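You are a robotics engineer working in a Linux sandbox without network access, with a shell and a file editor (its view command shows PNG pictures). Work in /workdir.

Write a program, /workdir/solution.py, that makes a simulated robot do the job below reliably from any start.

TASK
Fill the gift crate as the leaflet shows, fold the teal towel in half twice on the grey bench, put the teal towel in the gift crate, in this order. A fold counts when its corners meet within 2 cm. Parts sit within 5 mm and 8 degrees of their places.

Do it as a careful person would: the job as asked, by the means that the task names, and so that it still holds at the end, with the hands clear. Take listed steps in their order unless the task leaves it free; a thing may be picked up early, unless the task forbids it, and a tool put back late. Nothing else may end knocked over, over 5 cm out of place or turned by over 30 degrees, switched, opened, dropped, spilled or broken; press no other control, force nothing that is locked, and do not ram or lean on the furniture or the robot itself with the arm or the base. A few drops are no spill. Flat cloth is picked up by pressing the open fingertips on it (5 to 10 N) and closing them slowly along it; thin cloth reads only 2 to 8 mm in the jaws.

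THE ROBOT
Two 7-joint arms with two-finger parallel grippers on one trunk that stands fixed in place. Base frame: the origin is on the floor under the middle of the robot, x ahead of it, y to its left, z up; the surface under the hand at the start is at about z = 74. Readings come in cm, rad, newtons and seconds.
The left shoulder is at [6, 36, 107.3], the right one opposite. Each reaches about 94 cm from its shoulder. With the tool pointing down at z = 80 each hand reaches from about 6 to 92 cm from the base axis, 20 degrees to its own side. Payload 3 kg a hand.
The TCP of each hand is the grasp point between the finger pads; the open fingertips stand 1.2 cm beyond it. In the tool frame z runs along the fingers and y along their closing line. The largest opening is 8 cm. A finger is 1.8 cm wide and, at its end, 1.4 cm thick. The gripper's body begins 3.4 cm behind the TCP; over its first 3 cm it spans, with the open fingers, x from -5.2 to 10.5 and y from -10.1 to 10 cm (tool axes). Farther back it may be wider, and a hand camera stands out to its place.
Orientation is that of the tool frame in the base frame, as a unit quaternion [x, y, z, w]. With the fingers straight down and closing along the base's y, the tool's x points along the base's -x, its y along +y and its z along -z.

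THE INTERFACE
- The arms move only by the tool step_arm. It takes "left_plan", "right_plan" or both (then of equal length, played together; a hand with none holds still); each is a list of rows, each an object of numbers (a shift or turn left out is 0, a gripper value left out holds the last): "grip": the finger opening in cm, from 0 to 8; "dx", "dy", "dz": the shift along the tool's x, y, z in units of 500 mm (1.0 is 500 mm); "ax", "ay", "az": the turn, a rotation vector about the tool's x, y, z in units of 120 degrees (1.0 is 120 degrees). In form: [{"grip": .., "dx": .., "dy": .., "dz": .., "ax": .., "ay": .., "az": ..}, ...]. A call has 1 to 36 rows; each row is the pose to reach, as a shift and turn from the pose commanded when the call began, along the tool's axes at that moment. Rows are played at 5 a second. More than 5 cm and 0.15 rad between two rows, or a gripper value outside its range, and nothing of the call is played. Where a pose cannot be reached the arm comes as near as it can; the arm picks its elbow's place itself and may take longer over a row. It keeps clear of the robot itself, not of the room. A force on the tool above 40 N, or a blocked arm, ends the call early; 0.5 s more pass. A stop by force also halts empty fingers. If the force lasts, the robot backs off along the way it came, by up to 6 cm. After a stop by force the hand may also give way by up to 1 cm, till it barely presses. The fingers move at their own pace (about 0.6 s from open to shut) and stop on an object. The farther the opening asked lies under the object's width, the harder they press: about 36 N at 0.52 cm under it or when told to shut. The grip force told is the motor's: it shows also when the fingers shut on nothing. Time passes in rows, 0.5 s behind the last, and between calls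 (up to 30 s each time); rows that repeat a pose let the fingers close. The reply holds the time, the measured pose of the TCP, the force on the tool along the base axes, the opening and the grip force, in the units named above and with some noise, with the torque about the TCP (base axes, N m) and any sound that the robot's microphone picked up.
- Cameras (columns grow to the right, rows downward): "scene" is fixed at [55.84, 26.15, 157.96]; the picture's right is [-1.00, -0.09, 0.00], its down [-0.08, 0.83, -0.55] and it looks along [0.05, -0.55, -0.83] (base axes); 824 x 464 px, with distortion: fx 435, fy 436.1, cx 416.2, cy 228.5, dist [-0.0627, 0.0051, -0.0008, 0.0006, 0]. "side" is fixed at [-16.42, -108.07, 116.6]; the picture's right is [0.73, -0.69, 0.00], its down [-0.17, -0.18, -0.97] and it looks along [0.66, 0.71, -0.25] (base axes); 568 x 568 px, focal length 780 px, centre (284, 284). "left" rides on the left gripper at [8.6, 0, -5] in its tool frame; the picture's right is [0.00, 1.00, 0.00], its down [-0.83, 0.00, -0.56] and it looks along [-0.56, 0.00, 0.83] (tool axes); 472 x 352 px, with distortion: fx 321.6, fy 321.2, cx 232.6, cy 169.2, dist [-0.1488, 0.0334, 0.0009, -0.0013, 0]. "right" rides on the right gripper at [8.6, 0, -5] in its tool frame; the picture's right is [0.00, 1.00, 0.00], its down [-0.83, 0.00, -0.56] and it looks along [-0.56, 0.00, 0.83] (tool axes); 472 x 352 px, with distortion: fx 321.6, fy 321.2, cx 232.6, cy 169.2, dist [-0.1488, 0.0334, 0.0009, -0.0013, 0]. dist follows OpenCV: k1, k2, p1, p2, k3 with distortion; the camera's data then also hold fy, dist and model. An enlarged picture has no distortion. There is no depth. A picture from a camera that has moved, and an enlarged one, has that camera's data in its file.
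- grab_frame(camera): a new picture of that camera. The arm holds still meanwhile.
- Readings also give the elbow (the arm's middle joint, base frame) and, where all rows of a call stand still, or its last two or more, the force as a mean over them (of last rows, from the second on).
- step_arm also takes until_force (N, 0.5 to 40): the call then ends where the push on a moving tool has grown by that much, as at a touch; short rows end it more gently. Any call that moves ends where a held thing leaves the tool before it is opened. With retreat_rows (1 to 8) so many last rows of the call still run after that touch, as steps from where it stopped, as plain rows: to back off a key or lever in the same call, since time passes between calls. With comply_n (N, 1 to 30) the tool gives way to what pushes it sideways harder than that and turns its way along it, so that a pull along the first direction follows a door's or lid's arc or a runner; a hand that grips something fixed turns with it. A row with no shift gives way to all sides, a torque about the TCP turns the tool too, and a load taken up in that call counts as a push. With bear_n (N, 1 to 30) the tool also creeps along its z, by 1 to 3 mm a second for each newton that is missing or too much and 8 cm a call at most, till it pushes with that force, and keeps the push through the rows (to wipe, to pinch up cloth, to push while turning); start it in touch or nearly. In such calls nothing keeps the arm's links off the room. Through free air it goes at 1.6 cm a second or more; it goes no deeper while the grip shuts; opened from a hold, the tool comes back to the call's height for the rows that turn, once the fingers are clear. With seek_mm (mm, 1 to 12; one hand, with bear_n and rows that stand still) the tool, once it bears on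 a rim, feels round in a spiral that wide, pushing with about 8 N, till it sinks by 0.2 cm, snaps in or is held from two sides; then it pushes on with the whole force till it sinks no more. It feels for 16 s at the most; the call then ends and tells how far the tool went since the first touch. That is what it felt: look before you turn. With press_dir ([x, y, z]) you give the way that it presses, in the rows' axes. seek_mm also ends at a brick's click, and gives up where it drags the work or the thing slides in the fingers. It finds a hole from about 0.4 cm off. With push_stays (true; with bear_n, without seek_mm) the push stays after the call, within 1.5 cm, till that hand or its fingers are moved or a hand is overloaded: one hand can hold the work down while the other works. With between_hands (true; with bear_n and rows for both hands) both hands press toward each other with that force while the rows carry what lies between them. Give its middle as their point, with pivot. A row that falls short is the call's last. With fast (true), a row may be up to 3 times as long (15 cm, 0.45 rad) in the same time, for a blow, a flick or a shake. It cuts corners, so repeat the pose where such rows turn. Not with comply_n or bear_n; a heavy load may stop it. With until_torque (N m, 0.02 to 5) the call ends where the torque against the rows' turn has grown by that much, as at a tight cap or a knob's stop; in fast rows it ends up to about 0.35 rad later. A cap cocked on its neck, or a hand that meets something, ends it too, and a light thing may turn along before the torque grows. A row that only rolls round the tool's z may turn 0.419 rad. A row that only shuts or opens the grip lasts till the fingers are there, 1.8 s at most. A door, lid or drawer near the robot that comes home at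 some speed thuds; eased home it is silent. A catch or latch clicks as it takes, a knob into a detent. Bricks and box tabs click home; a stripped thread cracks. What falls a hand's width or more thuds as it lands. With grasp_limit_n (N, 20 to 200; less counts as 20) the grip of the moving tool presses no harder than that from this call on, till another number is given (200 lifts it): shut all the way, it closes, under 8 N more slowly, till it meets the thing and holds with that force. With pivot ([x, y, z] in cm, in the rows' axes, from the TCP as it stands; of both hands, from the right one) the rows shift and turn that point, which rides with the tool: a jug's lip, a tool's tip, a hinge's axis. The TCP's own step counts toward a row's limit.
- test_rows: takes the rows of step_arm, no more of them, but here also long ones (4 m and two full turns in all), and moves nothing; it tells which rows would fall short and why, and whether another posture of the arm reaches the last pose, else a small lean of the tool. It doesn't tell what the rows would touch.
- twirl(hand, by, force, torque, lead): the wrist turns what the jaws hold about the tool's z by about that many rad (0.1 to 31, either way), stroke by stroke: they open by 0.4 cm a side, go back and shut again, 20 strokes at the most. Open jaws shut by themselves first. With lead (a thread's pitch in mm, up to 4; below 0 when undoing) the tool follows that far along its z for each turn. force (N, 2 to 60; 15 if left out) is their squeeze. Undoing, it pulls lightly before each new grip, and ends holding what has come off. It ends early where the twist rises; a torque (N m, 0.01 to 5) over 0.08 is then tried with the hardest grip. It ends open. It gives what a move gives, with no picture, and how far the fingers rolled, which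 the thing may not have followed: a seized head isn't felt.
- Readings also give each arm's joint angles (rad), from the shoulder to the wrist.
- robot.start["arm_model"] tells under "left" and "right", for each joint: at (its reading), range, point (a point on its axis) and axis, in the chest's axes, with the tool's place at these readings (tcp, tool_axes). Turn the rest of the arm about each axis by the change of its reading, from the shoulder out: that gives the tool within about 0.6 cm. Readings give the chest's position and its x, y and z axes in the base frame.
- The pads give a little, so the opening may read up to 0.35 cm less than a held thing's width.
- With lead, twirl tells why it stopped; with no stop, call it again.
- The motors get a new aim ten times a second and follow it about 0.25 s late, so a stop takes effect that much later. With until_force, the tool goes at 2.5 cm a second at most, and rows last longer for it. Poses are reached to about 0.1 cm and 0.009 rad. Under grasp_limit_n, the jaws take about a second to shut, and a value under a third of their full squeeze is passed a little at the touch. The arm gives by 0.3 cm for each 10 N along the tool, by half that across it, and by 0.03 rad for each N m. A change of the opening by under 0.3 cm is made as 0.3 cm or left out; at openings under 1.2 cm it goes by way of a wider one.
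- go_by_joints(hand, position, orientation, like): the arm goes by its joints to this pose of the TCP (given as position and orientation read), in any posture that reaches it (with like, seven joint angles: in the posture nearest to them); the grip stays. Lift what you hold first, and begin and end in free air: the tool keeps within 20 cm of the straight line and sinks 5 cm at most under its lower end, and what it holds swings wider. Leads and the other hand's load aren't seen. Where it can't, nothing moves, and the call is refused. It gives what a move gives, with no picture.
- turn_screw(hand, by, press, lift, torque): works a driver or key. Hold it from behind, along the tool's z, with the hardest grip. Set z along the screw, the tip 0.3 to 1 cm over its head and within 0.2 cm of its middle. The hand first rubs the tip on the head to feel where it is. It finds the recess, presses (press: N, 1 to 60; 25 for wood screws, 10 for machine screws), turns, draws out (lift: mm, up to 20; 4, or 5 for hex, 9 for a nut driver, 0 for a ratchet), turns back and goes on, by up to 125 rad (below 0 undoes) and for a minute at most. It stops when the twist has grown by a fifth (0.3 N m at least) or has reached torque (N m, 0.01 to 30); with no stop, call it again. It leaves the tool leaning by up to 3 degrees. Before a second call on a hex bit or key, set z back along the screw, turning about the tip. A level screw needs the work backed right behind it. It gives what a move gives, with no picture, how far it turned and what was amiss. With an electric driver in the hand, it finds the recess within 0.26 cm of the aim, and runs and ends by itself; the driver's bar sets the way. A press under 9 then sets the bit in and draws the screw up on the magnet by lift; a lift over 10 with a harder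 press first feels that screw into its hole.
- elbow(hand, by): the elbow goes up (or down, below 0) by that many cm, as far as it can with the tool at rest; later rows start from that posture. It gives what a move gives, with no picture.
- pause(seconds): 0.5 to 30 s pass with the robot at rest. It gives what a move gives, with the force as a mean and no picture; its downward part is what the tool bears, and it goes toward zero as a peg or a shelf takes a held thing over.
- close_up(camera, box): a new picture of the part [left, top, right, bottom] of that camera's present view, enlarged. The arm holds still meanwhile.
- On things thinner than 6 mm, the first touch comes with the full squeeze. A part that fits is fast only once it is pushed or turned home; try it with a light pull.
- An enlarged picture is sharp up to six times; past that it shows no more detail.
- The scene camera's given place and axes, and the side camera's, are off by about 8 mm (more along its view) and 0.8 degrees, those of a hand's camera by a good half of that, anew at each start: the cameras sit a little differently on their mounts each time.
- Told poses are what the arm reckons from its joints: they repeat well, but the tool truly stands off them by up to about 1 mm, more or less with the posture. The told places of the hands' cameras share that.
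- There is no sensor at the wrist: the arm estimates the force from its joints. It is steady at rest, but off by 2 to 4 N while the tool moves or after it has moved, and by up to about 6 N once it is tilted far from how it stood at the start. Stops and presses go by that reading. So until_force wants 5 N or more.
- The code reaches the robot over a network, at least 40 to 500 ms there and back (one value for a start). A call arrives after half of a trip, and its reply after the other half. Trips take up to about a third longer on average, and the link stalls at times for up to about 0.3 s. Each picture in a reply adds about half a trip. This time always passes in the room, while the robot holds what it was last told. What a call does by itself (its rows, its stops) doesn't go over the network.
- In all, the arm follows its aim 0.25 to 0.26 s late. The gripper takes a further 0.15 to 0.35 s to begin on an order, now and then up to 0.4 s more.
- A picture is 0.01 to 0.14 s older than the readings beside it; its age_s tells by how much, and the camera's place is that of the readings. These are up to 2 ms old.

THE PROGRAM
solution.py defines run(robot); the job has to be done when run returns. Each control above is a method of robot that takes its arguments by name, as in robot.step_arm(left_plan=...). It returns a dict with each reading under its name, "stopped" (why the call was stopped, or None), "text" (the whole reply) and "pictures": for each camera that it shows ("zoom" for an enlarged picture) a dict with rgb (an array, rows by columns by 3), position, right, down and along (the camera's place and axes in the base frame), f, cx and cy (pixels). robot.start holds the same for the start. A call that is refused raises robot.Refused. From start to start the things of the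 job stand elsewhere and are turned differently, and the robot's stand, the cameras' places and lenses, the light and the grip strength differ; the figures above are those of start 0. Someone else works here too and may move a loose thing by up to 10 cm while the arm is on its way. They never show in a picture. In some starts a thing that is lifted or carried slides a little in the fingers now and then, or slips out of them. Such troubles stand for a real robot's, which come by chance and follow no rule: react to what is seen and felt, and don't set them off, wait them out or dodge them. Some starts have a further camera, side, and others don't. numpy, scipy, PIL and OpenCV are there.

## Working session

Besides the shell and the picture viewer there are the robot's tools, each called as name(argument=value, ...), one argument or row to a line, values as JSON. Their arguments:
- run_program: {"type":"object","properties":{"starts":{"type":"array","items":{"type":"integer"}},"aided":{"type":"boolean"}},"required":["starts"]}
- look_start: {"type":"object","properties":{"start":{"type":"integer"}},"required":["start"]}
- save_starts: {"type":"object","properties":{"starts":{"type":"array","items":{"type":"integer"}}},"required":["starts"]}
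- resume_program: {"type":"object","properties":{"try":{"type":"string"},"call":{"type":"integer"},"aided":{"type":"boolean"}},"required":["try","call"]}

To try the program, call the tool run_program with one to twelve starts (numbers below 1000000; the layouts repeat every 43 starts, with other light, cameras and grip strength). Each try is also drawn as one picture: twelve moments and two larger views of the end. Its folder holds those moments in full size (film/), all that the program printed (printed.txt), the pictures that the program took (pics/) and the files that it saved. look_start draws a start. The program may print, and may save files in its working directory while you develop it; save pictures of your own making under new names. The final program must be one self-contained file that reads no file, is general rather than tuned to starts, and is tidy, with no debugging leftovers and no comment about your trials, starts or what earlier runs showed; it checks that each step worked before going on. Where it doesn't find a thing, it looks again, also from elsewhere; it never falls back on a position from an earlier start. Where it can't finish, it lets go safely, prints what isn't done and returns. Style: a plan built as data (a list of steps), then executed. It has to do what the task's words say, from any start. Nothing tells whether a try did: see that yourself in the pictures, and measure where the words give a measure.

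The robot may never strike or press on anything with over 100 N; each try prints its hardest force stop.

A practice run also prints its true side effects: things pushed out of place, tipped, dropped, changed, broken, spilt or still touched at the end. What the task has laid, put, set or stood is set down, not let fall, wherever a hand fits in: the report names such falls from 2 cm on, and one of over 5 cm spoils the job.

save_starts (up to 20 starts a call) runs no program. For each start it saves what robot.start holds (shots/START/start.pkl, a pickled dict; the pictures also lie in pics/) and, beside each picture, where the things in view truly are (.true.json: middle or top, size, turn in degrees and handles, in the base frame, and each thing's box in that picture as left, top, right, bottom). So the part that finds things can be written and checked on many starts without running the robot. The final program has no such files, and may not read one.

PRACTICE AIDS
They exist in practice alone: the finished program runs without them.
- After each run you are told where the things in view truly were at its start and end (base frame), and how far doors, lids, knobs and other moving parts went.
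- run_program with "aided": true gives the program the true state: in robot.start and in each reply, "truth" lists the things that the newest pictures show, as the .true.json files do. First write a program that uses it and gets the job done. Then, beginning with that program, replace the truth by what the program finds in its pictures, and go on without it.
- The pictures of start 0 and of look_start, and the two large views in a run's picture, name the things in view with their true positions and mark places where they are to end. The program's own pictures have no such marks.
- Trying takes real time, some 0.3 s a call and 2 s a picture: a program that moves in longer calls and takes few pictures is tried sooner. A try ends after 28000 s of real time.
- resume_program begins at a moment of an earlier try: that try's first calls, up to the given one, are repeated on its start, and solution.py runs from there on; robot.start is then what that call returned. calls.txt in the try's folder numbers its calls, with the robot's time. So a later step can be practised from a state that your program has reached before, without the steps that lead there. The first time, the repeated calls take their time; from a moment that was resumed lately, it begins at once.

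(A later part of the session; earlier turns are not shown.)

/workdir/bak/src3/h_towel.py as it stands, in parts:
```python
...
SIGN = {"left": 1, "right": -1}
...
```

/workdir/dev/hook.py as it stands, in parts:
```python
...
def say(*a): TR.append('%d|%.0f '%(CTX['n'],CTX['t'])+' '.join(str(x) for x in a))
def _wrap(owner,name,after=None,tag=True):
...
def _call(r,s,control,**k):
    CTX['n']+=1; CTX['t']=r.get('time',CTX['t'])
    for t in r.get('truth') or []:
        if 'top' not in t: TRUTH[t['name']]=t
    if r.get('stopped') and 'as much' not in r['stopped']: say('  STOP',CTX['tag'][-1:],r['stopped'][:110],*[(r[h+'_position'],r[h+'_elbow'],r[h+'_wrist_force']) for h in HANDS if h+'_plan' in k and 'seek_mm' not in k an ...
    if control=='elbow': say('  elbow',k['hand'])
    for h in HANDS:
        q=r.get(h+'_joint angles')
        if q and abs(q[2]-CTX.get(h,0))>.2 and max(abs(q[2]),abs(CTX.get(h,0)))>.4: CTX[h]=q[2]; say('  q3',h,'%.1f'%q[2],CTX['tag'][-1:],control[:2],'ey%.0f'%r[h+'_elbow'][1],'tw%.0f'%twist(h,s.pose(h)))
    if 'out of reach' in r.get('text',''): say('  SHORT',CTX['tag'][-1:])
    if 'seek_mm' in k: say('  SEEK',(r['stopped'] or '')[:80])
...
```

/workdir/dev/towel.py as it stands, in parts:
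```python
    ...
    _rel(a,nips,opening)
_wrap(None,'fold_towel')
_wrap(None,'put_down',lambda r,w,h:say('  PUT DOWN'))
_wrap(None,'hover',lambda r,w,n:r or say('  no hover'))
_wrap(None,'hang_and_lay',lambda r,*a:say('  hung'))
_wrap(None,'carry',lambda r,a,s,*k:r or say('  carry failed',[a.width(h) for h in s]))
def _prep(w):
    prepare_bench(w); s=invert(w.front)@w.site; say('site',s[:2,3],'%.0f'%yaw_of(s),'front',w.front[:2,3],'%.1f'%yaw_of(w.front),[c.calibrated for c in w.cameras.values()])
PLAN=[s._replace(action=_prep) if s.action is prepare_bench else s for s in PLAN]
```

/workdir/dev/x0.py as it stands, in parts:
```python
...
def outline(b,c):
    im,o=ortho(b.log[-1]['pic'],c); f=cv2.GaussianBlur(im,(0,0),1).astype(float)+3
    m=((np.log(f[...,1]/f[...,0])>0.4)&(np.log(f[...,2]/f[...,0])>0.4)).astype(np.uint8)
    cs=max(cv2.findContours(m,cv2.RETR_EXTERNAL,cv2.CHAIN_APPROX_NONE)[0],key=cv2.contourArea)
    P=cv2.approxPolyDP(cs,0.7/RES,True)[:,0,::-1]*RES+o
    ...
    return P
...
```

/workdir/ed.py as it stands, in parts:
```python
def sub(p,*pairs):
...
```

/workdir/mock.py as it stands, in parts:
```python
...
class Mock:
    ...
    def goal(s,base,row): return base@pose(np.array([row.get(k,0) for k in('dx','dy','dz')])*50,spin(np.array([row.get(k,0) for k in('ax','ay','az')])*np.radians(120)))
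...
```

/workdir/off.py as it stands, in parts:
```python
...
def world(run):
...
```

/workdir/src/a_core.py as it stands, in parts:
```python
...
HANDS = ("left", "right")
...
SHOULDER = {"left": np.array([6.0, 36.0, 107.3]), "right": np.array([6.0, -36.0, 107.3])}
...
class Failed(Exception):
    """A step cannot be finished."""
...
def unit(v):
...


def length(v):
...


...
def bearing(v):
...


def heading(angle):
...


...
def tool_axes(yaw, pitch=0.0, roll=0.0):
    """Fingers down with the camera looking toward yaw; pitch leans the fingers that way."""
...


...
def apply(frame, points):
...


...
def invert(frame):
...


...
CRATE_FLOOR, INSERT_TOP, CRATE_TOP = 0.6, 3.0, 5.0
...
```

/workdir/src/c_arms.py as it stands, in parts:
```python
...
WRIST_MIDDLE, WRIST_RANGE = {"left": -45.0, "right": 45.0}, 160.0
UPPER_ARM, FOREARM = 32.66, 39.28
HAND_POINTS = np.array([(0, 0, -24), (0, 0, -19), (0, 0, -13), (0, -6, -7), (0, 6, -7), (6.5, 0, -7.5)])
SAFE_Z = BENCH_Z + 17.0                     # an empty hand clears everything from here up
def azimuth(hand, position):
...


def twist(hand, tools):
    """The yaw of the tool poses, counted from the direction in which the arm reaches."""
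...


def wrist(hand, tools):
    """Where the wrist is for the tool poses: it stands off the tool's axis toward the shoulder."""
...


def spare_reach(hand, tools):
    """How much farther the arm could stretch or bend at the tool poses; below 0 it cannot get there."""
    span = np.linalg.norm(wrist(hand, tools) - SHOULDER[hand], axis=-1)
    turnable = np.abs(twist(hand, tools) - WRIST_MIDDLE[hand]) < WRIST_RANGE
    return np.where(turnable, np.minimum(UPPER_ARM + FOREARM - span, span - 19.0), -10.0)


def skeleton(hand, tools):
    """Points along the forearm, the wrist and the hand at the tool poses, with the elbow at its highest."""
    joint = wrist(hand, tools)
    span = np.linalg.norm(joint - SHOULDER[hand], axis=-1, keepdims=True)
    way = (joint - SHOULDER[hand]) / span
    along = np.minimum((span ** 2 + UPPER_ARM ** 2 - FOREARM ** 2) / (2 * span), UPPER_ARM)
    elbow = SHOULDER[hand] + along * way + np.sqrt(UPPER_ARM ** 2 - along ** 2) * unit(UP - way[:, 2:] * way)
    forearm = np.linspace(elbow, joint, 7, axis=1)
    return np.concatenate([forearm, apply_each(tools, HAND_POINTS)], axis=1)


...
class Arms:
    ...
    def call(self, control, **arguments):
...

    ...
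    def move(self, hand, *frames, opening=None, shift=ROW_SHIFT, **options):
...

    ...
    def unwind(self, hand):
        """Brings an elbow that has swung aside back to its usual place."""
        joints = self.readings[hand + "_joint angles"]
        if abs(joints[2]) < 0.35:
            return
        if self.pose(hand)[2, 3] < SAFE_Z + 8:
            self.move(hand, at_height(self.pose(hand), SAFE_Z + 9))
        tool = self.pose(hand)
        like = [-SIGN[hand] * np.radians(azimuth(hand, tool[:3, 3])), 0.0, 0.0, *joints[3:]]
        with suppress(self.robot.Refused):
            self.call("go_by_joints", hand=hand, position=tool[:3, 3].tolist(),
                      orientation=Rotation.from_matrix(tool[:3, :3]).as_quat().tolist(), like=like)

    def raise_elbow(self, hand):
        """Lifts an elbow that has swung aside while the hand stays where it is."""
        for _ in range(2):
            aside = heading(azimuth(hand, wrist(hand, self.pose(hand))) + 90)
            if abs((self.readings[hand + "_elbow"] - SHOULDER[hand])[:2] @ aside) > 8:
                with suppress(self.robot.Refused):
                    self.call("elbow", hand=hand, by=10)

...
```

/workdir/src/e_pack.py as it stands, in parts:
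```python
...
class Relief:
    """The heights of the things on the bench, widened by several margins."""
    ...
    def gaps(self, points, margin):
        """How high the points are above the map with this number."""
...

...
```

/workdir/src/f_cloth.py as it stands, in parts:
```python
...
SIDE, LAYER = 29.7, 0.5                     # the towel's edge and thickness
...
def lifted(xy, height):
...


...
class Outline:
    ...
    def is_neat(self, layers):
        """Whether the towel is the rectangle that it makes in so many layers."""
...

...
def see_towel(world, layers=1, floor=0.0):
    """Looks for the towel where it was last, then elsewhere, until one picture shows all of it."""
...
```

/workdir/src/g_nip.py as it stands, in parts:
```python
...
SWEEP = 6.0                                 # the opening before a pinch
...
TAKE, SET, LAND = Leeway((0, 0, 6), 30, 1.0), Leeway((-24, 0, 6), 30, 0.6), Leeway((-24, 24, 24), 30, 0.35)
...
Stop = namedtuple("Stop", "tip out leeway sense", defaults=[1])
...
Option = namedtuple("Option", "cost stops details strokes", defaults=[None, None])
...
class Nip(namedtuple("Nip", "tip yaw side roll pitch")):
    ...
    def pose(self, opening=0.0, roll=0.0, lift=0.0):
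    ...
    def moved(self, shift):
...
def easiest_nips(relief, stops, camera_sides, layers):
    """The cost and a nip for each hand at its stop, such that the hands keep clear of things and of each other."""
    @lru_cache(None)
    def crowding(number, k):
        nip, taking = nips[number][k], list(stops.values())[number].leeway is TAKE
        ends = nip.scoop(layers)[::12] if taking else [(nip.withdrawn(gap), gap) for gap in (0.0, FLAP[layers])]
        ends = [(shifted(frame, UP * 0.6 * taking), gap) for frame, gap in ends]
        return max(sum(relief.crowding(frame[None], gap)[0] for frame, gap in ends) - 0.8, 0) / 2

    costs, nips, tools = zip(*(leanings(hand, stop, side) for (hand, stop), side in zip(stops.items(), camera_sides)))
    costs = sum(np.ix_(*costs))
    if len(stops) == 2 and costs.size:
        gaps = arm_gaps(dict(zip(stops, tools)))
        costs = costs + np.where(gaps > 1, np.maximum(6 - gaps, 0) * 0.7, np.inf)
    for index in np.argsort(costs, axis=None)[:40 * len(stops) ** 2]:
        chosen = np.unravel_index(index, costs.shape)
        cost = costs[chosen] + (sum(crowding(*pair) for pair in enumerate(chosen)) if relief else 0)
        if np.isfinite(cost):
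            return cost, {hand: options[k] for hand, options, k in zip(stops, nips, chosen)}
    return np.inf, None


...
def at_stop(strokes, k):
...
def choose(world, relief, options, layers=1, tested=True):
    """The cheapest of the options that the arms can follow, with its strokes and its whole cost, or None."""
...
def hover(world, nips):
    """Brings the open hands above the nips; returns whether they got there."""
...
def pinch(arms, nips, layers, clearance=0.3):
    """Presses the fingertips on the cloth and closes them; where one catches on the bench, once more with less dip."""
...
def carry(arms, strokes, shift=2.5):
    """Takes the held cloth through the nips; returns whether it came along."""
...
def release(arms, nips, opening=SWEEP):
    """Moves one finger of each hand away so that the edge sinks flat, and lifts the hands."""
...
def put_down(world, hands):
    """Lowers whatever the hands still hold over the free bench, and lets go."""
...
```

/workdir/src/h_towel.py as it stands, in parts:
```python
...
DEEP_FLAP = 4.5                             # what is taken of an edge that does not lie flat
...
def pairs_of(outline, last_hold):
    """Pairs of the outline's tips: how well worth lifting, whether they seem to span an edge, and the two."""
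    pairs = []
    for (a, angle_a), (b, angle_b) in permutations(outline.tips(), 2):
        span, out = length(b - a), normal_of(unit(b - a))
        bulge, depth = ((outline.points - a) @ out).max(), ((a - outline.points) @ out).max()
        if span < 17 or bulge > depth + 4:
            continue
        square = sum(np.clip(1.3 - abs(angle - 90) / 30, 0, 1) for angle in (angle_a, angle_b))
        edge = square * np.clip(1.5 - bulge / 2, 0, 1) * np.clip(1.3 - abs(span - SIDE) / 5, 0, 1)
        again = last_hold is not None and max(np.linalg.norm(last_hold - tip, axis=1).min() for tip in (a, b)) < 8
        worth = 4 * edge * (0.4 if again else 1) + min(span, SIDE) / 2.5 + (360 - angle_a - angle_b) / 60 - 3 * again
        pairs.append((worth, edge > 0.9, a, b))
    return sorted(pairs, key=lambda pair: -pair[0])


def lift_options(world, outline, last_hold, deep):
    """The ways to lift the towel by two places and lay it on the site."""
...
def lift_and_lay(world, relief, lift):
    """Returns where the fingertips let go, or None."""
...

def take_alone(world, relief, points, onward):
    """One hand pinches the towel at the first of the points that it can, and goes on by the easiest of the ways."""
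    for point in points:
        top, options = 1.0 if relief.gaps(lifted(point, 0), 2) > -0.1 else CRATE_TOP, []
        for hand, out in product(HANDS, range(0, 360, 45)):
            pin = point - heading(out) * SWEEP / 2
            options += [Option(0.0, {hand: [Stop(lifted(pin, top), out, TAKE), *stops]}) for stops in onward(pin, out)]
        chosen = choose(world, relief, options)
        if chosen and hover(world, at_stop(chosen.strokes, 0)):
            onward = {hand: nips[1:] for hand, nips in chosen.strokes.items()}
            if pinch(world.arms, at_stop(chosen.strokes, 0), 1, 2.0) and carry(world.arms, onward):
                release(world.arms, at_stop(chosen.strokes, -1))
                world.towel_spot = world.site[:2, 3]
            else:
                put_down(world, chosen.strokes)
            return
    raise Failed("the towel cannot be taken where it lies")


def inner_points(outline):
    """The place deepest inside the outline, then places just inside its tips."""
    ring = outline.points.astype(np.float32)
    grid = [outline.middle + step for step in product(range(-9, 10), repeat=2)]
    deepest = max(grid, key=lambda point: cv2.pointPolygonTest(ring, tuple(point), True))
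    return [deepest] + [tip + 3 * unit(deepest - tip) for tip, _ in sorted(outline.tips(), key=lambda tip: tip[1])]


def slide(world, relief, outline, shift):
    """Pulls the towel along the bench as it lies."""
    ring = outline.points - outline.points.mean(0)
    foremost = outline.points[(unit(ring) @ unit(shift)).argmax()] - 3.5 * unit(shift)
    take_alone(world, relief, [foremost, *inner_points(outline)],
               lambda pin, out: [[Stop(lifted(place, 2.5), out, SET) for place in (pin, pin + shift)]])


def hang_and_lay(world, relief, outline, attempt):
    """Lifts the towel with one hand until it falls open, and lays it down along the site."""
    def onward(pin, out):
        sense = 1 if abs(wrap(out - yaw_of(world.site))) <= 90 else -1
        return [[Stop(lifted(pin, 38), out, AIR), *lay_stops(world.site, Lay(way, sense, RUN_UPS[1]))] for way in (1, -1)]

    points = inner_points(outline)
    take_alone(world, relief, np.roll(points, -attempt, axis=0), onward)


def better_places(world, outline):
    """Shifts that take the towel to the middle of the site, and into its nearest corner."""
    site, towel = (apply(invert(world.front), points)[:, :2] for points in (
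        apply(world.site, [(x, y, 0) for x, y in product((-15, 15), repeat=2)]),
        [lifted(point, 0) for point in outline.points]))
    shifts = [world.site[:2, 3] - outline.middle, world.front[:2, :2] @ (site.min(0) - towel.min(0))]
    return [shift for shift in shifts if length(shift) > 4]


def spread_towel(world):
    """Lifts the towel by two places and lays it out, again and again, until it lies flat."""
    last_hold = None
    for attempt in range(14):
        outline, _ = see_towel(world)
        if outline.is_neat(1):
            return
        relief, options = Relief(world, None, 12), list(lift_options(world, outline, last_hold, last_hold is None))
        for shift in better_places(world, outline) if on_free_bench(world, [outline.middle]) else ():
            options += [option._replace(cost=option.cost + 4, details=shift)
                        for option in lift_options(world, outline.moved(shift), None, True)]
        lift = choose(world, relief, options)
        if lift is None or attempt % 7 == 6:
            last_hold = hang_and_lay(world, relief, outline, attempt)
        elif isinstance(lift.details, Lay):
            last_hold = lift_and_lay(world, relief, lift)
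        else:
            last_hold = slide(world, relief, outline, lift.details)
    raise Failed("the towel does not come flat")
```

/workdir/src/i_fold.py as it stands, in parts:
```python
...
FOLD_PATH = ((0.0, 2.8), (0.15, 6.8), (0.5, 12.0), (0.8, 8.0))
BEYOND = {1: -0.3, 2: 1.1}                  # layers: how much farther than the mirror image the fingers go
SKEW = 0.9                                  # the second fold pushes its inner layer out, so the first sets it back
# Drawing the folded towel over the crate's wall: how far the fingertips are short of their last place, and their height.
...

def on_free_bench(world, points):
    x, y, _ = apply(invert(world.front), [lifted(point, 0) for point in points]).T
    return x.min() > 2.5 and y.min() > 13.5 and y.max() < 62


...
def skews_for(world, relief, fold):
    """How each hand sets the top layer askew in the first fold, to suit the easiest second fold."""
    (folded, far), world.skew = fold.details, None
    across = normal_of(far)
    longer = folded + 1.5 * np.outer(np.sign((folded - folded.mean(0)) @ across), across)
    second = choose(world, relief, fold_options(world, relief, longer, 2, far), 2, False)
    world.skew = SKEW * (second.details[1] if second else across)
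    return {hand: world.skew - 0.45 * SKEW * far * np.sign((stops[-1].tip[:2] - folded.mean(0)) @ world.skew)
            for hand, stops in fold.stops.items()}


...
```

View /workdir/v/a.png

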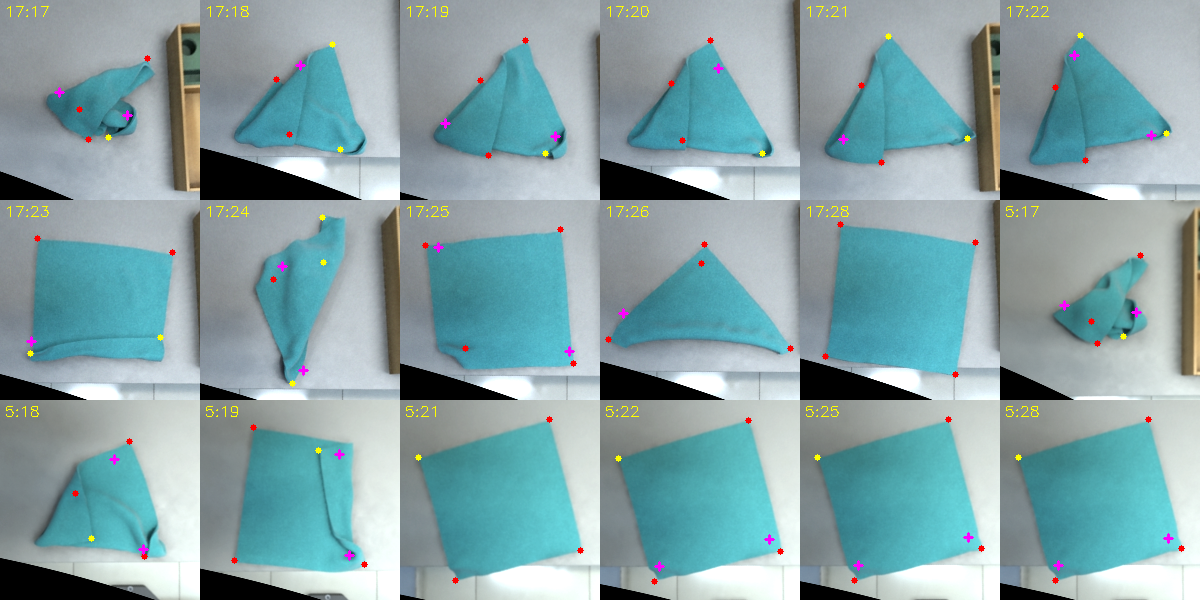

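```bash
cd /workdir && python - <<'E'
from ed import sub
sub('src/c_arms.py',(('def spare_reach','def skeleton'),'''def spare_reach(hand, tools):
    """How much farther the arm could stretch or bend at the tool poses; below 0 it cannot get there."""
    way, fingers = wrist(hand, tools) - SHOULDER[hand], tools[..., :3, 2]
    span, level = np.linalg.norm(way, axis=-1), way[..., :2]
    forearm = np.arctan2(-way[..., 2], np.linalg.norm(level, axis=-1)) + np.arccos(
        np.minimum((span ** 2 + FOREARM ** 2 - UPPER_ARM ** 2) / (2 * span * FOREARM), 1))
    bend = np.degrees(np.arctan2(-fingers[..., 2], (fingers[..., :2] * unit(level)).sum(-1)) - forearm)
    spare = np.min([UPPER_ARM + FOREARM - span, span - 19.0, (bend - LEAST_BEND) / 5], axis=0)
    return np.where(np.abs(twist(hand, tools) - WRIST_MIDDLE[hand]) < WRIST_RANGE, spare, -10.0)


'''),("UPPER_ARM, FOREARM = 32.66, 39.28","UPPER_ARM, FOREARM, LEAST_BEND = 32.66, 39.28, -20.0"),
 (('        joints = self.readings[hand + "_joint angles"]','    def raise_elbow'),'''        joints, tool = self.readings[hand + "_joint angles"], self.pose(hand)
        if abs(joints[2]) < 0.35:
            return
        way, turn = azimuth(hand, tool[:3, 3]), np.clip(twist(hand, tool) - WRIST_MIDDLE[hand], -130, 130)
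        place = SHOULDER[hand][:2] + np.clip(length((tool[:3, 3] - SHOULDER[hand])[:2]), 40, 70) * heading(way)
        easy = pose((*place, max(tool[2, 3], SAFE_Z + 9)), tool_axes(way + WRIST_MIDDLE[hand] + turn))
        if tool[2, 3] < SAFE_Z + 8:
            self.move(hand, easy)
        with suppress(self.robot.Refused):
            self.call("go_by_joints", hand=hand, position=easy[:3, 3].tolist(),
                      orientation=Rotation.from_matrix(easy[:3, :3]).as_quat().tolist(),
                      like=[-SIGN[hand] * np.radians(way), 0.0, 0.0, 2.0, 0.0, 1.0, joints[6]])

'''))
sub('src/g_nip.py',("np.where(gaps > 1, np.maximum(6 - gaps, 0) * 0.7, np.inf)","np.where(gaps > 2, np.maximum(7 - gaps, 0) * 0.7, np.inf)"))
sub('src/h_towel.py',
 ("        if span < 17 or bulge > depth + 4:","        if span < 18.5 or bulge > depth + 4 or (span > SIDE + 6 and outline.area > 600):"),
 (('def take_alone','def inner_points'),'''def take_alone(world, relief, choices, onward):
    """One hand pinches the towel by the first choice of (pin, out) that it can, and goes on by the easiest way."""
    for pinches in choices:
        options = []
        for hand, (pin, out) in product(HANDS, pinches):
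            top = 1.0 if relief.gaps(lifted(pin + heading(out) * SWEEP / 2, 0), 2) > -0.1 else CRATE_TOP
            options += [Option(0.0, {hand: [Stop(lifted(pin, top), out, TAKE), *stops]}) for stops in onward(pin, out)]
        chosen = choose(world, relief, options)
        if chosen and hover(world, at_stop(chosen.strokes, 0)):
            onward = {hand: nips[1:] for hand, nips in chosen.strokes.items()}
            if pinch(world.arms, at_stop(chosen.strokes, 0), 1, 2.0) and carry(world.arms, onward):
                release(world.arms, at_stop(chosen.strokes, -1))
                world.towel_spot = world.site[:2, 3]
            else:
                put_down(world, chosen.strokes)
            return
    raise Failed("the towel cannot be taken where it lies")


def pinches_at(point):
    return [(point - heading(out) * SWEEP / 2, out) for out in range(0, 360, 45)]


'''),
 (('    ring = outline.points - outline.points.mean(0)','def hang_and_lay'),'''    by_edge = [[(outline.pin(outline.points.mean(0), out, DEEP_FLAP), bearing(out))]
               for out in (heading(bearing(shift) + turn) for turn in (0, -20, 20))]
    take_alone(world, relief, by_edge + [pinches_at(point) for point in inner_points(outline)],
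               lambda pin, out: [[Stop(lifted(place, 2.5), out, SET) for place in (pin, pin + shift)]])


'''),
 ("np.roll(points, -attempt, axis=0), onward)","map(pinches_at, np.roll(points, -attempt, axis=0)), onward)"),
 (('def better_places',None),'''def better_places(world, outline):
    """Shifts that take the towel to the middle of the site, to the bench's front, and near the crate as well."""
    x, y, _ = apply(invert(world.front), [lifted(point, 0) for point in outline.points]).min(0)
    shifts = [world.site[:2, 3] - outline.middle, *(world.front[:2, :2] @ (-1 - x, aside) for aside in (0, 16 - y))]
    return [shift for shift in shifts if length(shift) > 3]


def spread_towel(world):
    """Lifts the towel by two places and lays it out, again and again, until it lies flat."""
    last_hold, widest, in_vain = None, 0.0, 0
    for attempt in range(24):
        (outline, _), relief = see_towel(world), Relief(world, None, 12)
        if outline.is_neat(1):
            if on_free_bench(world, outline.corners, 0.5):
                return
            last_hold = slide(world, relief, outline, world.site[:2, 3] + world.front[:2, 0] - outline.middle)
            continue
        widest, in_vain = max(widest, outline.area), 0 if outline.area > widest + 40 else in_vain + 1
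        options = list(lift_options(world, outline, last_hold, last_hold is None))
        for shift in better_places(world, outline) if on_free_bench(world, [outline.middle]) else ():
            options += [option._replace(cost=option.cost + 3, details=shift)
                        for option in lift_options(world, outline.moved(shift), None, True)]
        lift = choose(world, relief, options)
        if lift is None or in_vain > 5:
            last_hold, widest = hang_and_lay(world, relief, outline, attempt), 0.0
        elif isinstance(lift.details, Lay):
            last_hold = lift_and_lay(world, relief, lift)
        else:
            last_hold = slide(world, relief, outline, lift.details)
    raise Failed("the towel does not come flat")
'''))
sub('src/i_fold.py',("def on_free_bench(world, points):","def on_free_bench(world, points, margin=2.5):"),("x.min() > 2.5 and","x.min() > margin and"),
 ("BEYOND = {1: -0.3,","BEYOND = {1: 0.5,"),("SKEW = 0.9 ","TURN = 0.0\nSKEW = 0.8 "),("0.45 * SKEW * far","TURN * SKEW * far"))
sub('dev/towel.py',("_wrap(None,'fold_towel')\n","""_wrap(None,'fold_towel')
PLAN=[s._replace(action=fold_towel) if 'fold' in s.goal.split() else s for s in PLAN]
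"""),("def _prep(w):\n","def _prep(w):\n    global TURN; TURN=(0.,-.5)[int(w.crate.pose[0,3]*100)%2]; say('TURN',TURN)\n"))
sub('dev/hook.py',("abs(CTX.get(h,0)))>.4","abs(CTX.get(h,0)))>.65"))
E
./build.sh dev/hook.py dev/towel.py dev/only.py && ./mk.sh 30 10 29 | grep -v -e 'see L1' -e stretch -e pinch
```

```text
== 10
calls 162 pics 33 29s
TURN 0.0
site [23. 40.] 0 front [ 31.87 -17.09] -9.3 [True, True]
chose -11.5 (-1, 1, 1.0) [('l', 1, 18, 0, 170), ('r', -1, 24, 0, 170)] 
chose -22.2 (-1, 1, 6.0) [('l', 1, 18, 0, 170), ('r', -1, 24, 0, 170)] 
chose 3.2 far -9 [('l', -1, 24, 0, -9), ('r', 1, 24, 0, -9)] drag 8
  unseen edge LOG 25
see L2 area 401 [13.85 29.7 ] gap 0.3 
chose 0.2 far 81 [('l', -1, 24, 0, 81)] drag 0
  RELOCATED crate
see L4 area 196 [13.35 15.02] gap 0.2 
chose 0.1 floor 0.6 [('l', -1, 0, 0, -98)] 
see L4 area 187 [13.02 14.7 ] gap 0.3 
end
== 29
Stopped: the towel does not lie neatly in 4 layers. Not done: check the towel in the crate
calls 164 pics 33 42s
TURN 0.0
site [20. 37.] -0 front [25.82  5.5 ] -0.0 [True, True]
chose -6.7 (-1, -1, 1.0) [('l', -1, 24, 18, 179), ('r', 1, 18, 6, 179)] 
chose -20.8 (-1, 1, 6.0) [('l', 1, 18, 6, 179), ('r', -1, 24, 0, 179)] 
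chose 3.8 far 0 [('l', -1, 24, 0, 0), ('r', 1, 12, 12, 0)] drag 8
  unseen edge LOG 25
see L2 area 401 [13.86 29.69] gap 0.4 
chose 1.8 far -89 [('l', 1, 24, 0, -89)] drag 0
  RELOCATED crate
see L4 area 197 [13.41 15.04] gap 0.2 
chose 1.8 floor 0.6 [('l', 1, -6, 0, -89)] 
see L4 area 187 [12.94 14.56] gap 0.2 
end
```

run_program(
  starts=[2,3,5,7,10,17,29,21],
  aided=true,
)

```text
start 2: the program ran to its end; ended at 306 s after 176 calls; force stops 0; side effects: none; picture: runs/047_start2/film.png
truly, at the start (base frame, cm): gift crate middle [58.1, -19.9, 76.5], turned -91.0 degrees; small shampoo bottle middle [62.9, -42.7, 78.8], turned -90.0 degrees; small body wash bottle middle [68.6, -39.5, 78.8], turned -90.0 degrees; small lotion bottle middle [62.9, -36.3, 78.8], turned -90.0 degrees; hand cream jar middle [46.2, -36.8, 76.6], turned -90.0 degrees; guest soap carton middle [57.2, -39.5, 77.5], turned -90.0 degrees; lip balm middle [41.8, -46.5, 77.3], turned 54.0 degrees; scent roller middle [52.0, -35.3, 78.4], turned -90.0 degrees; nail brush carton middle [52.0, -42.0, 77.0], turned -90.0 degrees; gift card middle [73.9, -39.5, 78.9], turned -90.0 degrees; teal towel middle [61.8, 7.8, 76.2], its own corners [[57.5, 2.0, 75.7], [58.7, 10.1, 74.2], [54.0, 7.7, 74.3], [75.6, 3.9, 74.4]], 24% lying open; grey bench top [78.5, -33.5, 74.0], turned -90.0 degrees; gift crate top [51.6, -19.7, 74.6], turned -91.0 degrees; toiletries holder middle [59.1, -39.5, 75.7], turned -90.0 degrees; gift set leaflet middle [90.5, -22.4, 87.3], turned -96.0 degrees
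truly, at the end (base frame, cm): gift crate middle [58.1, -19.9, 76.5], turned -91.0 degrees; small shampoo bottle middle [62.9, -42.7, 78.8], turned -90.0 degrees; small body wash bottle middle [68.6, -39.5, 78.8], turned -90.0 degrees; small lotion bottle middle [62.9, -36.3, 78.8], turned -90.0 degrees; hand cream jar middle [46.2, -36.8, 76.6], turned -90.0 degrees; guest soap carton middle [57.2, -39.5, 77.5], turned -90.0 degrees; lip balm middle [41.8, -46.5, 77.3], turned 54.0 degrees; scent roller middle [52.0, -35.3, 78.4], turned -90.0 degrees; nail brush carton middle [52.0, -42.0, 77.0], turned -90.0 degrees; gift card middle [73.9, -39.5, 78.9], turned -90.0 degrees; teal towel middle [51.9, -19.2, 75.9], its own corners [[58.8, -11.6, 75.7], [58.9, -12.6, 74.9], [58.3, -12.4, 77.1], [58.3, -11.1, 76.3]], 27% lying open; gift crate top [51.6, -19.7, 74.6], turned -91.0 degrees; toiletries holder middle [59.1, -39.5, 75.7], turned -90.0 degrees

start 3: the program ran to its end; ended at 319 s after 175 calls; force stops 0; side effects: none; picture: runs/047_start3/film.png
truly, at the start (base frame, cm): gift crate middle [60.0, -24.7, 76.5], turned -87.0 degrees; small shampoo bottle middle [62.9, -47.7, 78.8], turned -90.0 degrees; small body wash bottle middle [68.6, -44.5, 78.8], turned -90.0 degrees; small lotion bottle middle [62.9, -41.3, 78.8], turned -90.0 degrees; hand cream jar middle [46.2, -41.8, 76.6], turned -90.0 degrees; guest soap carton middle [57.2, -44.5, 77.5], turned -90.0 degrees; lip balm middle [51.3, -52.9, 77.3], turned 103.0 degrees; scent roller middle [52.0, -40.3, 78.4], turned -90.0 degrees; nail brush carton middle [52.0, -47.0, 77.0], turned -90.0 degrees; gift card middle [73.9, -44.5, 78.9], turned -90.0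 degrees; teal towel middle [53.1, 9.6, 76.1], its own corners [[46.1, 5.9, 75.2], [50.8, 12.8, 74.2], [46.1, 13.9, 74.3], [65.5, 2.2, 74.3]], 24% lying open; grey bench top [78.5, -38.5, 74.0], turned -90.0 degrees; gift crate top [53.5, -25.0, 74.6], turned -87.0 degrees; toiletries holder middle [59.1, -44.5, 75.7], turned -90.0 degrees
truly, at the end (base frame, cm): gift crate middle [60.0, -24.7, 76.5], turned -87.0 degrees; small shampoo bottle middle [62.9, -47.7, 78.8], turned -90.0 degrees; small body wash bottle middle [68.6, -44.5, 78.8], turned -90.0 degrees; small lotion bottle middle [62.9, -41.3, 78.8], turned -90.0 degrees; hand cream jar middle [46.2, -41.8, 76.6], turned -90.0 degrees; guest soap carton middle [57.2, -44.5, 77.5], turned -90.0 degrees; lip balm middle [51.3, -52.9, 77.3], turned 103.0 degrees; scent roller middle [52.0, -40.3, 78.4], turned -90.0 degrees; nail brush carton middle [52.0, -47.0, 77.0], turned -90.0 degrees; gift card middle [73.9, -44.5, 78.9], turned -90.0 degrees; teal towel middle [53.4, -24.0, 75.9], its own corners [[59.5, -16.2, 75.6], [59.6, -17.2, 74.9], [60.4, -17.2, 77.3], [60.2, -16.0, 76.1]], 27% lying open; grey bench top [78.5, -38.5, 74.0], turned -90.0 degrees; gift crate top [53.5, -25.0, 74.6], turned -87.0 degrees; toiletries holder middle [59.1, -44.5, 75.7], turned -90.0 degrees

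start 5: the program ran to its end; ended at 698 s after 386 calls; force stops 0; side effects: none; picture: runs/047_start5/film.png
truly, at the start (base frame, cm): gift crate middle [70.1, -20.6, 76.5], turned -91.0 degrees; small shampoo bottle middle [72.8, -43.4, 78.8], turned -91.0 degrees; small body wash bottle middle [78.5, -40.2, 78.8], turned -91.0 degrees; small lotion bottle middle [72.9, -37.0, 78.8], turned -91.0 degrees; hand cream jar middle [56.2, -37.3, 76.6], turned -91.0 degrees; guest soap carton middle [67.1, -40.1, 77.5], turned -91.0 degrees; lip balm middle [56.1, -44.0, 77.7], turned -91.0 degrees; scent roller middle [62.0, -35.8, 78.4], turned -91.0 degrees; nail brush carton middle [61.9, -42.5, 77.0], turned -91.0 degrees; gift card middle [83.8, -40.3, 78.9], turned -91.0 degrees; teal towel middle [67.3, 7.5, 76.1], its own corners [[61.4, 3.4, 76.0], [64.8, 10.5, 74.2], [59.9, 9.2, 74.5], [79.4, -0.2, 74.4]], 23% lying open; grey bench top [88.5, -33.5, 74.0], turned -90.0 degrees; gift crate top [63.6, -20.5, 74.6], turned -91.0 degrees
truly, at the end (base frame, cm): gift crate middle [70.1, -20.6, 76.5], turned -91.0 degrees; small shampoo bottle middle [72.8, -43.4, 78.8], turned -91.0 degrees; small body wash bottle middle [78.5, -40.2, 78.8], turned -91.0 degrees; small lotion bottle middle [72.9, -37.0, 78.8], turned -91.0 degrees; hand cream jar middle [56.2, -37.3, 76.6], turned -91.0 degrees; guest soap carton middle [67.1, -40.1, 77.5], turned -91.0 degrees; lip balm middle [56.1, -44.0, 77.7], turned -91.0 degrees; scent roller middle [62.0, -35.8, 78.4], turned -91.0 degrees; nail brush carton middle [61.9, -42.5, 77.0], turned -91.0 degrees; gift card middle [83.8, -40.3, 78.9], turned -91.0 degrees; teal towel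 middle [63.9, -20.1, 76.0], its own corners [[72.3, -14.7, 74.9], [72.3, -14.4, 76.7], [71.6, -13.7, 76.2], [71.0, -14.2, 75.6]], 26% lying open; gift crate top [63.6, -20.5, 74.6], turned -91.0 degrees

start 7: the program ran to its end; ended at 372 s after 181 calls; force stops 0; side effects: none; picture: runs/047_start7/film.png
truly, at the start (base frame, cm): gift crate middle [70.0, -25.0, 76.5], turned -92.0 degrees; small shampoo bottle middle [72.9, -47.7, 78.8], turned -90.0 degrees; small body wash bottle middle [78.6, -44.5, 78.8], turned -90.0 degrees; small lotion bottle middle [72.9, -41.3, 78.8], turned -90.0 degrees; hand cream jar middle [56.2, -41.8, 76.6], turned -90.0 degrees; guest soap carton middle [67.2, -44.5, 77.5], turned -90.0 degrees; lip balm middle [52.2, -49.6, 77.3], turned -171.0 degrees; scent roller middle [62.0, -40.3, 78.4], turned -90.0 degrees; nail brush carton middle [62.0, -47.0, 77.0], turned -90.0 degrees; gift card middle [83.9, -44.5, 78.9], turned -90.0 degrees; teal towel middle [70.4, 2.7, 76.3], its own corners [[63.2, 0.7, 77.1], [69.1, 7.5, 74.2], [63.1, 5.3, 74.3], [78.6, -8.0, 74.3]], 23% lying open; grey bench top [88.5, -38.5, 74.0], turned -90.0 degrees; gift crate top [63.5, -24.8, 74.6], turned -92.0 degrees; toiletries holder middle [69.1, -44.5, 75.7], turned -90.0 degrees
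truly, at the end (base frame, cm): gift crate middle [70.0, -25.0, 76.5], turned -92.0 degrees; small shampoo bottle middle [72.9, -47.7, 78.8], turned -90.0 degrees; small body wash bottle middle [78.6, -44.5, 78.8], turned -90.0 degrees; small lotion bottle middle [72.9, -41.3, 78.8], turned -90.0 degrees; hand cream jar middle [56.2, -41.8, 76.6], turned -90.0 degrees; guest soap carton middle [67.2, -44.5, 77.5], turned -90.0 degrees; lip balm middle [52.2, -49.6, 77.3], turned -171.0 degrees; scent roller middle [62.0, -40.3, 78.4], turned -90.0 degrees; nail brush carton middle [62.0, -47.0, 77.0], turned -90.0 degrees; gift card middle [83.9, -44.5, 78.9], turned -90.0 degrees; teal towel middle [63.9, -23.7, 75.9], its own corners [[58.1, -15.5, 75.9], [57.0, -17.1, 77.2], [57.3, -16.4, 74.9], [57.5, -16.0, 75.6]], 26% lying open; grey bench top [88.5, -38.5, 74.0], turned -90.0 degrees; gift crate top [63.5, -24.8, 74.6], turned -92.0 degrees

start 10: the program ran to its end; ended at 331 s after 201 calls; force stops 0; side effects: none; picture: runs/047_start10/film.png
truly, at the start (base frame, cm): gift crate middle [49.7, -18.5, 76.5], turned -99.0 degrees; small shampoo bottle middle [52.9, -42.7, 78.8], turned -90.0 degrees; small body wash bottle middle [58.6, -39.5, 78.8], turned -90.0 degrees; small lotion bottle middle [52.9, -36.3, 78.8], turned -90.0 degrees; hand cream jar middle [36.2, -36.8, 76.6], turned -90.0 degrees; guest soap carton middle [47.2, -39.5, 77.5], turned -90.0 degrees; lip balm middle [31.6, -48.4, 77.3], turned -62.0 degrees; scent roller middle [42.0, -35.3, 78.4], turned -90.0 degrees; nail brush carton middle [40.3, -48.2, 76.6], turned -8.0 degrees; gift card middle [63.9, -39.5, 78.9], turned -90.0 degrees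; teal towel middle [49.9, 8.8, 76.1], its own corners [[44.7, 3.6, 75.8], [47.1, 11.7, 74.2], [42.4, 9.8, 74.3], [62.4, 1.9, 74.4]], 24% lying open; grey bench top [68.5, -33.5, 74.0], turned -90.0 degrees; gift crate top [43.2, -17.5, 74.6], turned -99.0 degrees; toiletries holder middle [49.1, -39.5, 75.7], turned -90.0 degrees
truly, at the end (base frame, cm): gift crate middle [49.7, -18.5, 76.5], turned -99.0 degrees; small shampoo bottle middle [52.9, -42.7, 78.8], turned -90.0 degrees; small body wash bottle middle [58.6, -39.5, 78.8], turned -90.0 degrees; small lotion bottle middle [52.9, -36.3, 78.8], turned -90.0 degrees; hand cream jar middle [36.2, -36.8, 76.6], turned -90.0 degrees; guest soap carton middle [47.2, -39.5, 77.5], turned -90.0 degrees; lip balm middle [31.6, -48.4, 77.3], turned -62.0 degrees; scent roller middle [42.0, -35.3, 78.4], turned -90.0 degrees; nail brush carton middle [40.3, -48.2, 76.6], turned -8.0 degrees; gift card middle [63.9, -39.5, 78.9], turned -90.0 degrees; teal towel middle [43.2, -16.8, 75.9], its own corners [[50.8, -10.0, 75.4], [51.3, -11.5, 74.9], [50.1, -10.3, 77.0], [50.0, -9.1, 76.2]], 27% lying open; gift crate top [43.2, -17.5, 74.6], turned -99.0 degrees; toiletries holder middle [49.1, -39.5, 75.7], turned -90.0 degrees

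start 17: the program ran to its end; ended at 464 s after 235 calls; force stops 0; side effects: none; picture: runs/047_start17/film.png
truly, at the start (base frame, cm): gift crate middle [74.8, -19.1, 76.5], turned -87.0 degrees; small shampoo bottle middle [77.9, -42.7, 78.8], turned -90.0 degrees; small body wash bottle middle [83.6, -39.5, 78.8], turned -90.0 degrees; small lotion bottle middle [77.9, -36.3, 78.8], turned -90.0 degrees; hand cream jar middle [61.2, -36.8, 76.6], turned -90.0 degrees; guest soap carton middle [72.2, -39.5, 77.5], turned -90.0 degrees; lip balm middle [65.3, -47.8, 77.3], turned 84.0 degrees; scent roller middle [67.0, -35.3, 78.4], turned -90.0 degrees; nail brush carton middle [60.0, -48.1, 76.6], turned -160.0 degrees; gift card middle [88.9, -39.5, 78.9], turned -90.0 degrees; teal towel middle [75.3, 7.7, 76.2], its own corners [[68.3, 5.7, 76.4], [74.4, 11.9, 74.2], [67.7, 9.9, 74.3], [85.5, -2.9, 74.3]], 24% lying open; gift crate top [68.4, -19.5, 74.6], turned -87.0 degrees; toiletries holder middle [74.1, -39.5, 75.7], turned -90.0 degrees
truly, at the end (base frame, cm): gift crate middle [73.2, -17.2, 76.5], turned -90.0 degrees; small shampoo bottle middle [77.9, -42.7, 78.8], turned -90.0 degrees; small body wash bottle middle [83.6, -39.5, 78.8], turned -90.0 degrees; small lotion bottle middle [77.9, -36.3, 78.8], turned -90.0 degrees; hand cream jar middle [61.2, -36.8, 76.6], turned -90.0 degrees; guest soap carton middle [72.2, -39.5, 77.5], turned -90.0 degrees; lip balm middle [65.3, -47.8, 77.3], turned 84.0 degrees; scent roller middle [67.0, -35.3, 78.4], turned -90.0 degrees; nail brush carton middle [60.0, -48.1, 76.6], turned -160.0 degrees; gift card middle [88.9, -39.5, 78.9], turned -90.0 degrees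; teal towel middle [66.6, -17.0, 75.9], its own corners [[59.5, -9.9, 76.1], [61.0, -10.9, 77.3], [59.1, -9.7, 74.9], [59.6, -9.7, 75.5]], 26% lying open; gift crate top [66.7, -17.1, 74.6], turned -90.0 degrees

start 29: the program ran to its end; ended at 193 s after 174 calls; force stops 0; side effects: none; picture: runs/047_start29/film.png
truly, at the start (base frame, cm): gift crate middle [44.3, 5.5, 76.5], turned -90.0 degrees; small shampoo bottle middle [47.9, -17.7, 78.8], turned -90.0 degrees; small body wash bottle middle [60.7, -21.9, 78.4], turned -25.0 degrees; small lotion bottle middle [47.9, -11.3, 78.8], turned -90.0 degrees; hand cream jar middle [31.2, -11.8, 76.6], turned -90.0 degrees; guest soap carton middle [42.2, -14.5, 77.5], turned -90.0 degrees; lip balm middle [29.0, -23.3, 77.3], turned 68.0 degrees; scent roller middle [37.0, -10.3, 78.4], turned -90.0 degrees; nail brush carton middle [37.0, -17.0, 77.0], turned -90.0 degrees; gift card middle [58.9, -14.5, 78.9], turned -90.0 degrees; teal towel middle [51.7, 40.7, 76.3], its own corners [[44.7, 37.9, 76.4], [49.4, 45.0, 74.3], [44.3, 42.6, 74.3], [61.0, 31.8, 74.3]], 23% lying open; grey bench top [63.5, -8.5, 74.0], turned -90.0 degrees; gift crate top [37.8, 5.5, 74.6], turned -90.0 degrees; toiletries holder middle [44.0, -14.5, 75.7], turned -90.0 degrees; gift set leaflet middle [79.3, -9.6, 87.3], turned -94.0 degrees
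truly, at the end (base frame, cm): gift crate middle [44.3, 5.5, 76.5], turned -90.0 degrees; small shampoo bottle middle [47.9, -17.7, 78.8], turned -90.0 degrees; small body wash bottle middle [60.7, -21.9, 78.4], turned -25.0 degrees; small lotion bottle middle [47.9, -11.3, 78.8], turned -90.0 degrees; hand cream jar middle [31.2, -11.8, 76.6], turned -90.0 degrees; guest soap carton middle [42.2, -14.5, 77.5], turned -90.0 degrees; lip balm middle [29.0, -23.3, 77.3], turned 68.0 degrees; scent roller middle [37.0, -10.3, 78.4], turned -90.0 degrees; nail brush carton middle [37.0, -17.0, 77.0], turned -90.0 degrees; gift card middle [58.9, -14.5, 78.9], turned -90.0 degrees; teal towel middle [39.1, 43.0, 75.0], its own corners [[31.5, 33.9, 77.1], [44.4, 45.2, 74.2], [34.2, 46.3, 74.3], [56.7, 40.4, 74.8]], 48% lying open; grey bench top [63.5, -8.5, 74.0], turned -90.0 degrees; gift crate top [37.8, 5.5, 74.6], turned -90.0 degrees; yellow t-shirt middle [45.8, -80.6, 77.2], its own corners (two of the hem, then the upper outer ends) [[37.9, -81.0, 74.1], [45.1, -80.2, 74.1], [50.8, -90.4, 74.1], [40.4, -72.9, 74.1]], the middle of its top edge [54.2, -82.8, 74.5], 20% lying open
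Stopped: the towel cannot be taken where it lies. Not done: spread the towel; fold the towel in half; fold it in half again; put the towel in the crate; check the towel in the crate

start 21: the program ran to its end; ended at 409 s after 194 calls; force stops 0; side effects: none; picture: runs/047_start21/film.png
truly, at the start (base frame, cm): gift crate middle [55.2, -5.2, 76.5], turned -87.0 degrees; small shampoo bottle middle [57.9, -27.7, 78.8], turned -90.0 degrees; small body wash bottle middle [63.6, -24.5, 78.8], turned -90.0 degrees; small lotion bottle middle [57.9, -21.3, 78.8], turned -90.0 degrees; hand cream jar middle [41.2, -21.8, 76.6], turned -90.0 degrees; guest soap carton middle [52.2, -24.5, 77.5], turned -90.0 degrees; lip balm middle [41.2, -28.5, 77.7], turned -90.0 degrees; scent roller middle [47.0, -20.3, 78.4], turned -90.0 degrees; nail brush carton middle [47.0, -27.0, 77.0], turned -90.0 degrees; gift card middle [68.9, -24.5, 78.9], turned -90.0 degrees; teal towel middle [51.1, 26.4, 76.1], its own corners [[48.2, 15.6, 74.4], [48.9, 29.4, 74.2], [44.3, 30.4, 74.9], [60.8, 16.9, 74.3]], 25% lying open; grey bench top [73.5, -18.5, 74.0], turned -90.0 degrees; gift crate top [48.7, -5.5, 74.6], turned -87.0 degrees; toiletries holder middle [54.0, -24.5, 75.7], turned -90.0 degrees; gift set leaflet middle [87.4, -6.6, 87.3], turned -85.0 degrees
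truly, at the end (base frame, cm): gift crate middle [55.2, -5.2, 76.5], turned -87.0 degrees; small shampoo bottle middle [57.9, -27.7, 78.8], turned -90.0 degrees; small body wash bottle middle [63.6, -24.5, 78.8], turned -90.0 degrees; small lotion bottle middle [57.9, -21.3, 78.8], turned -90.0 degrees; hand cream jar middle [41.2, -21.8, 76.6], turned -90.0 degrees; guest soap carton middle [52.2, -24.5, 77.5], turned -90.0 degrees; lip balm middle [41.2, -28.5, 77.7], turned -90.0 degrees; scent roller middle [47.0, -20.3, 78.4], turned -90.0 degrees; nail brush carton middle [47.0, -27.0, 77.0], turned -90.0 degrees; gift card middle [68.9, -24.5, 78.9], turned -90.0 degrees; teal towel middle [48.4, -5.1, 75.9], its own corners [[54.4, 3.0, 76.2], [54.3, 2.1, 77.5], [56.0, 1.4, 74.9], [55.2, 2.2, 75.5]], 26% lying open; gift crate top [48.7, -5.5, 74.6], turned -87.0 degrees
```

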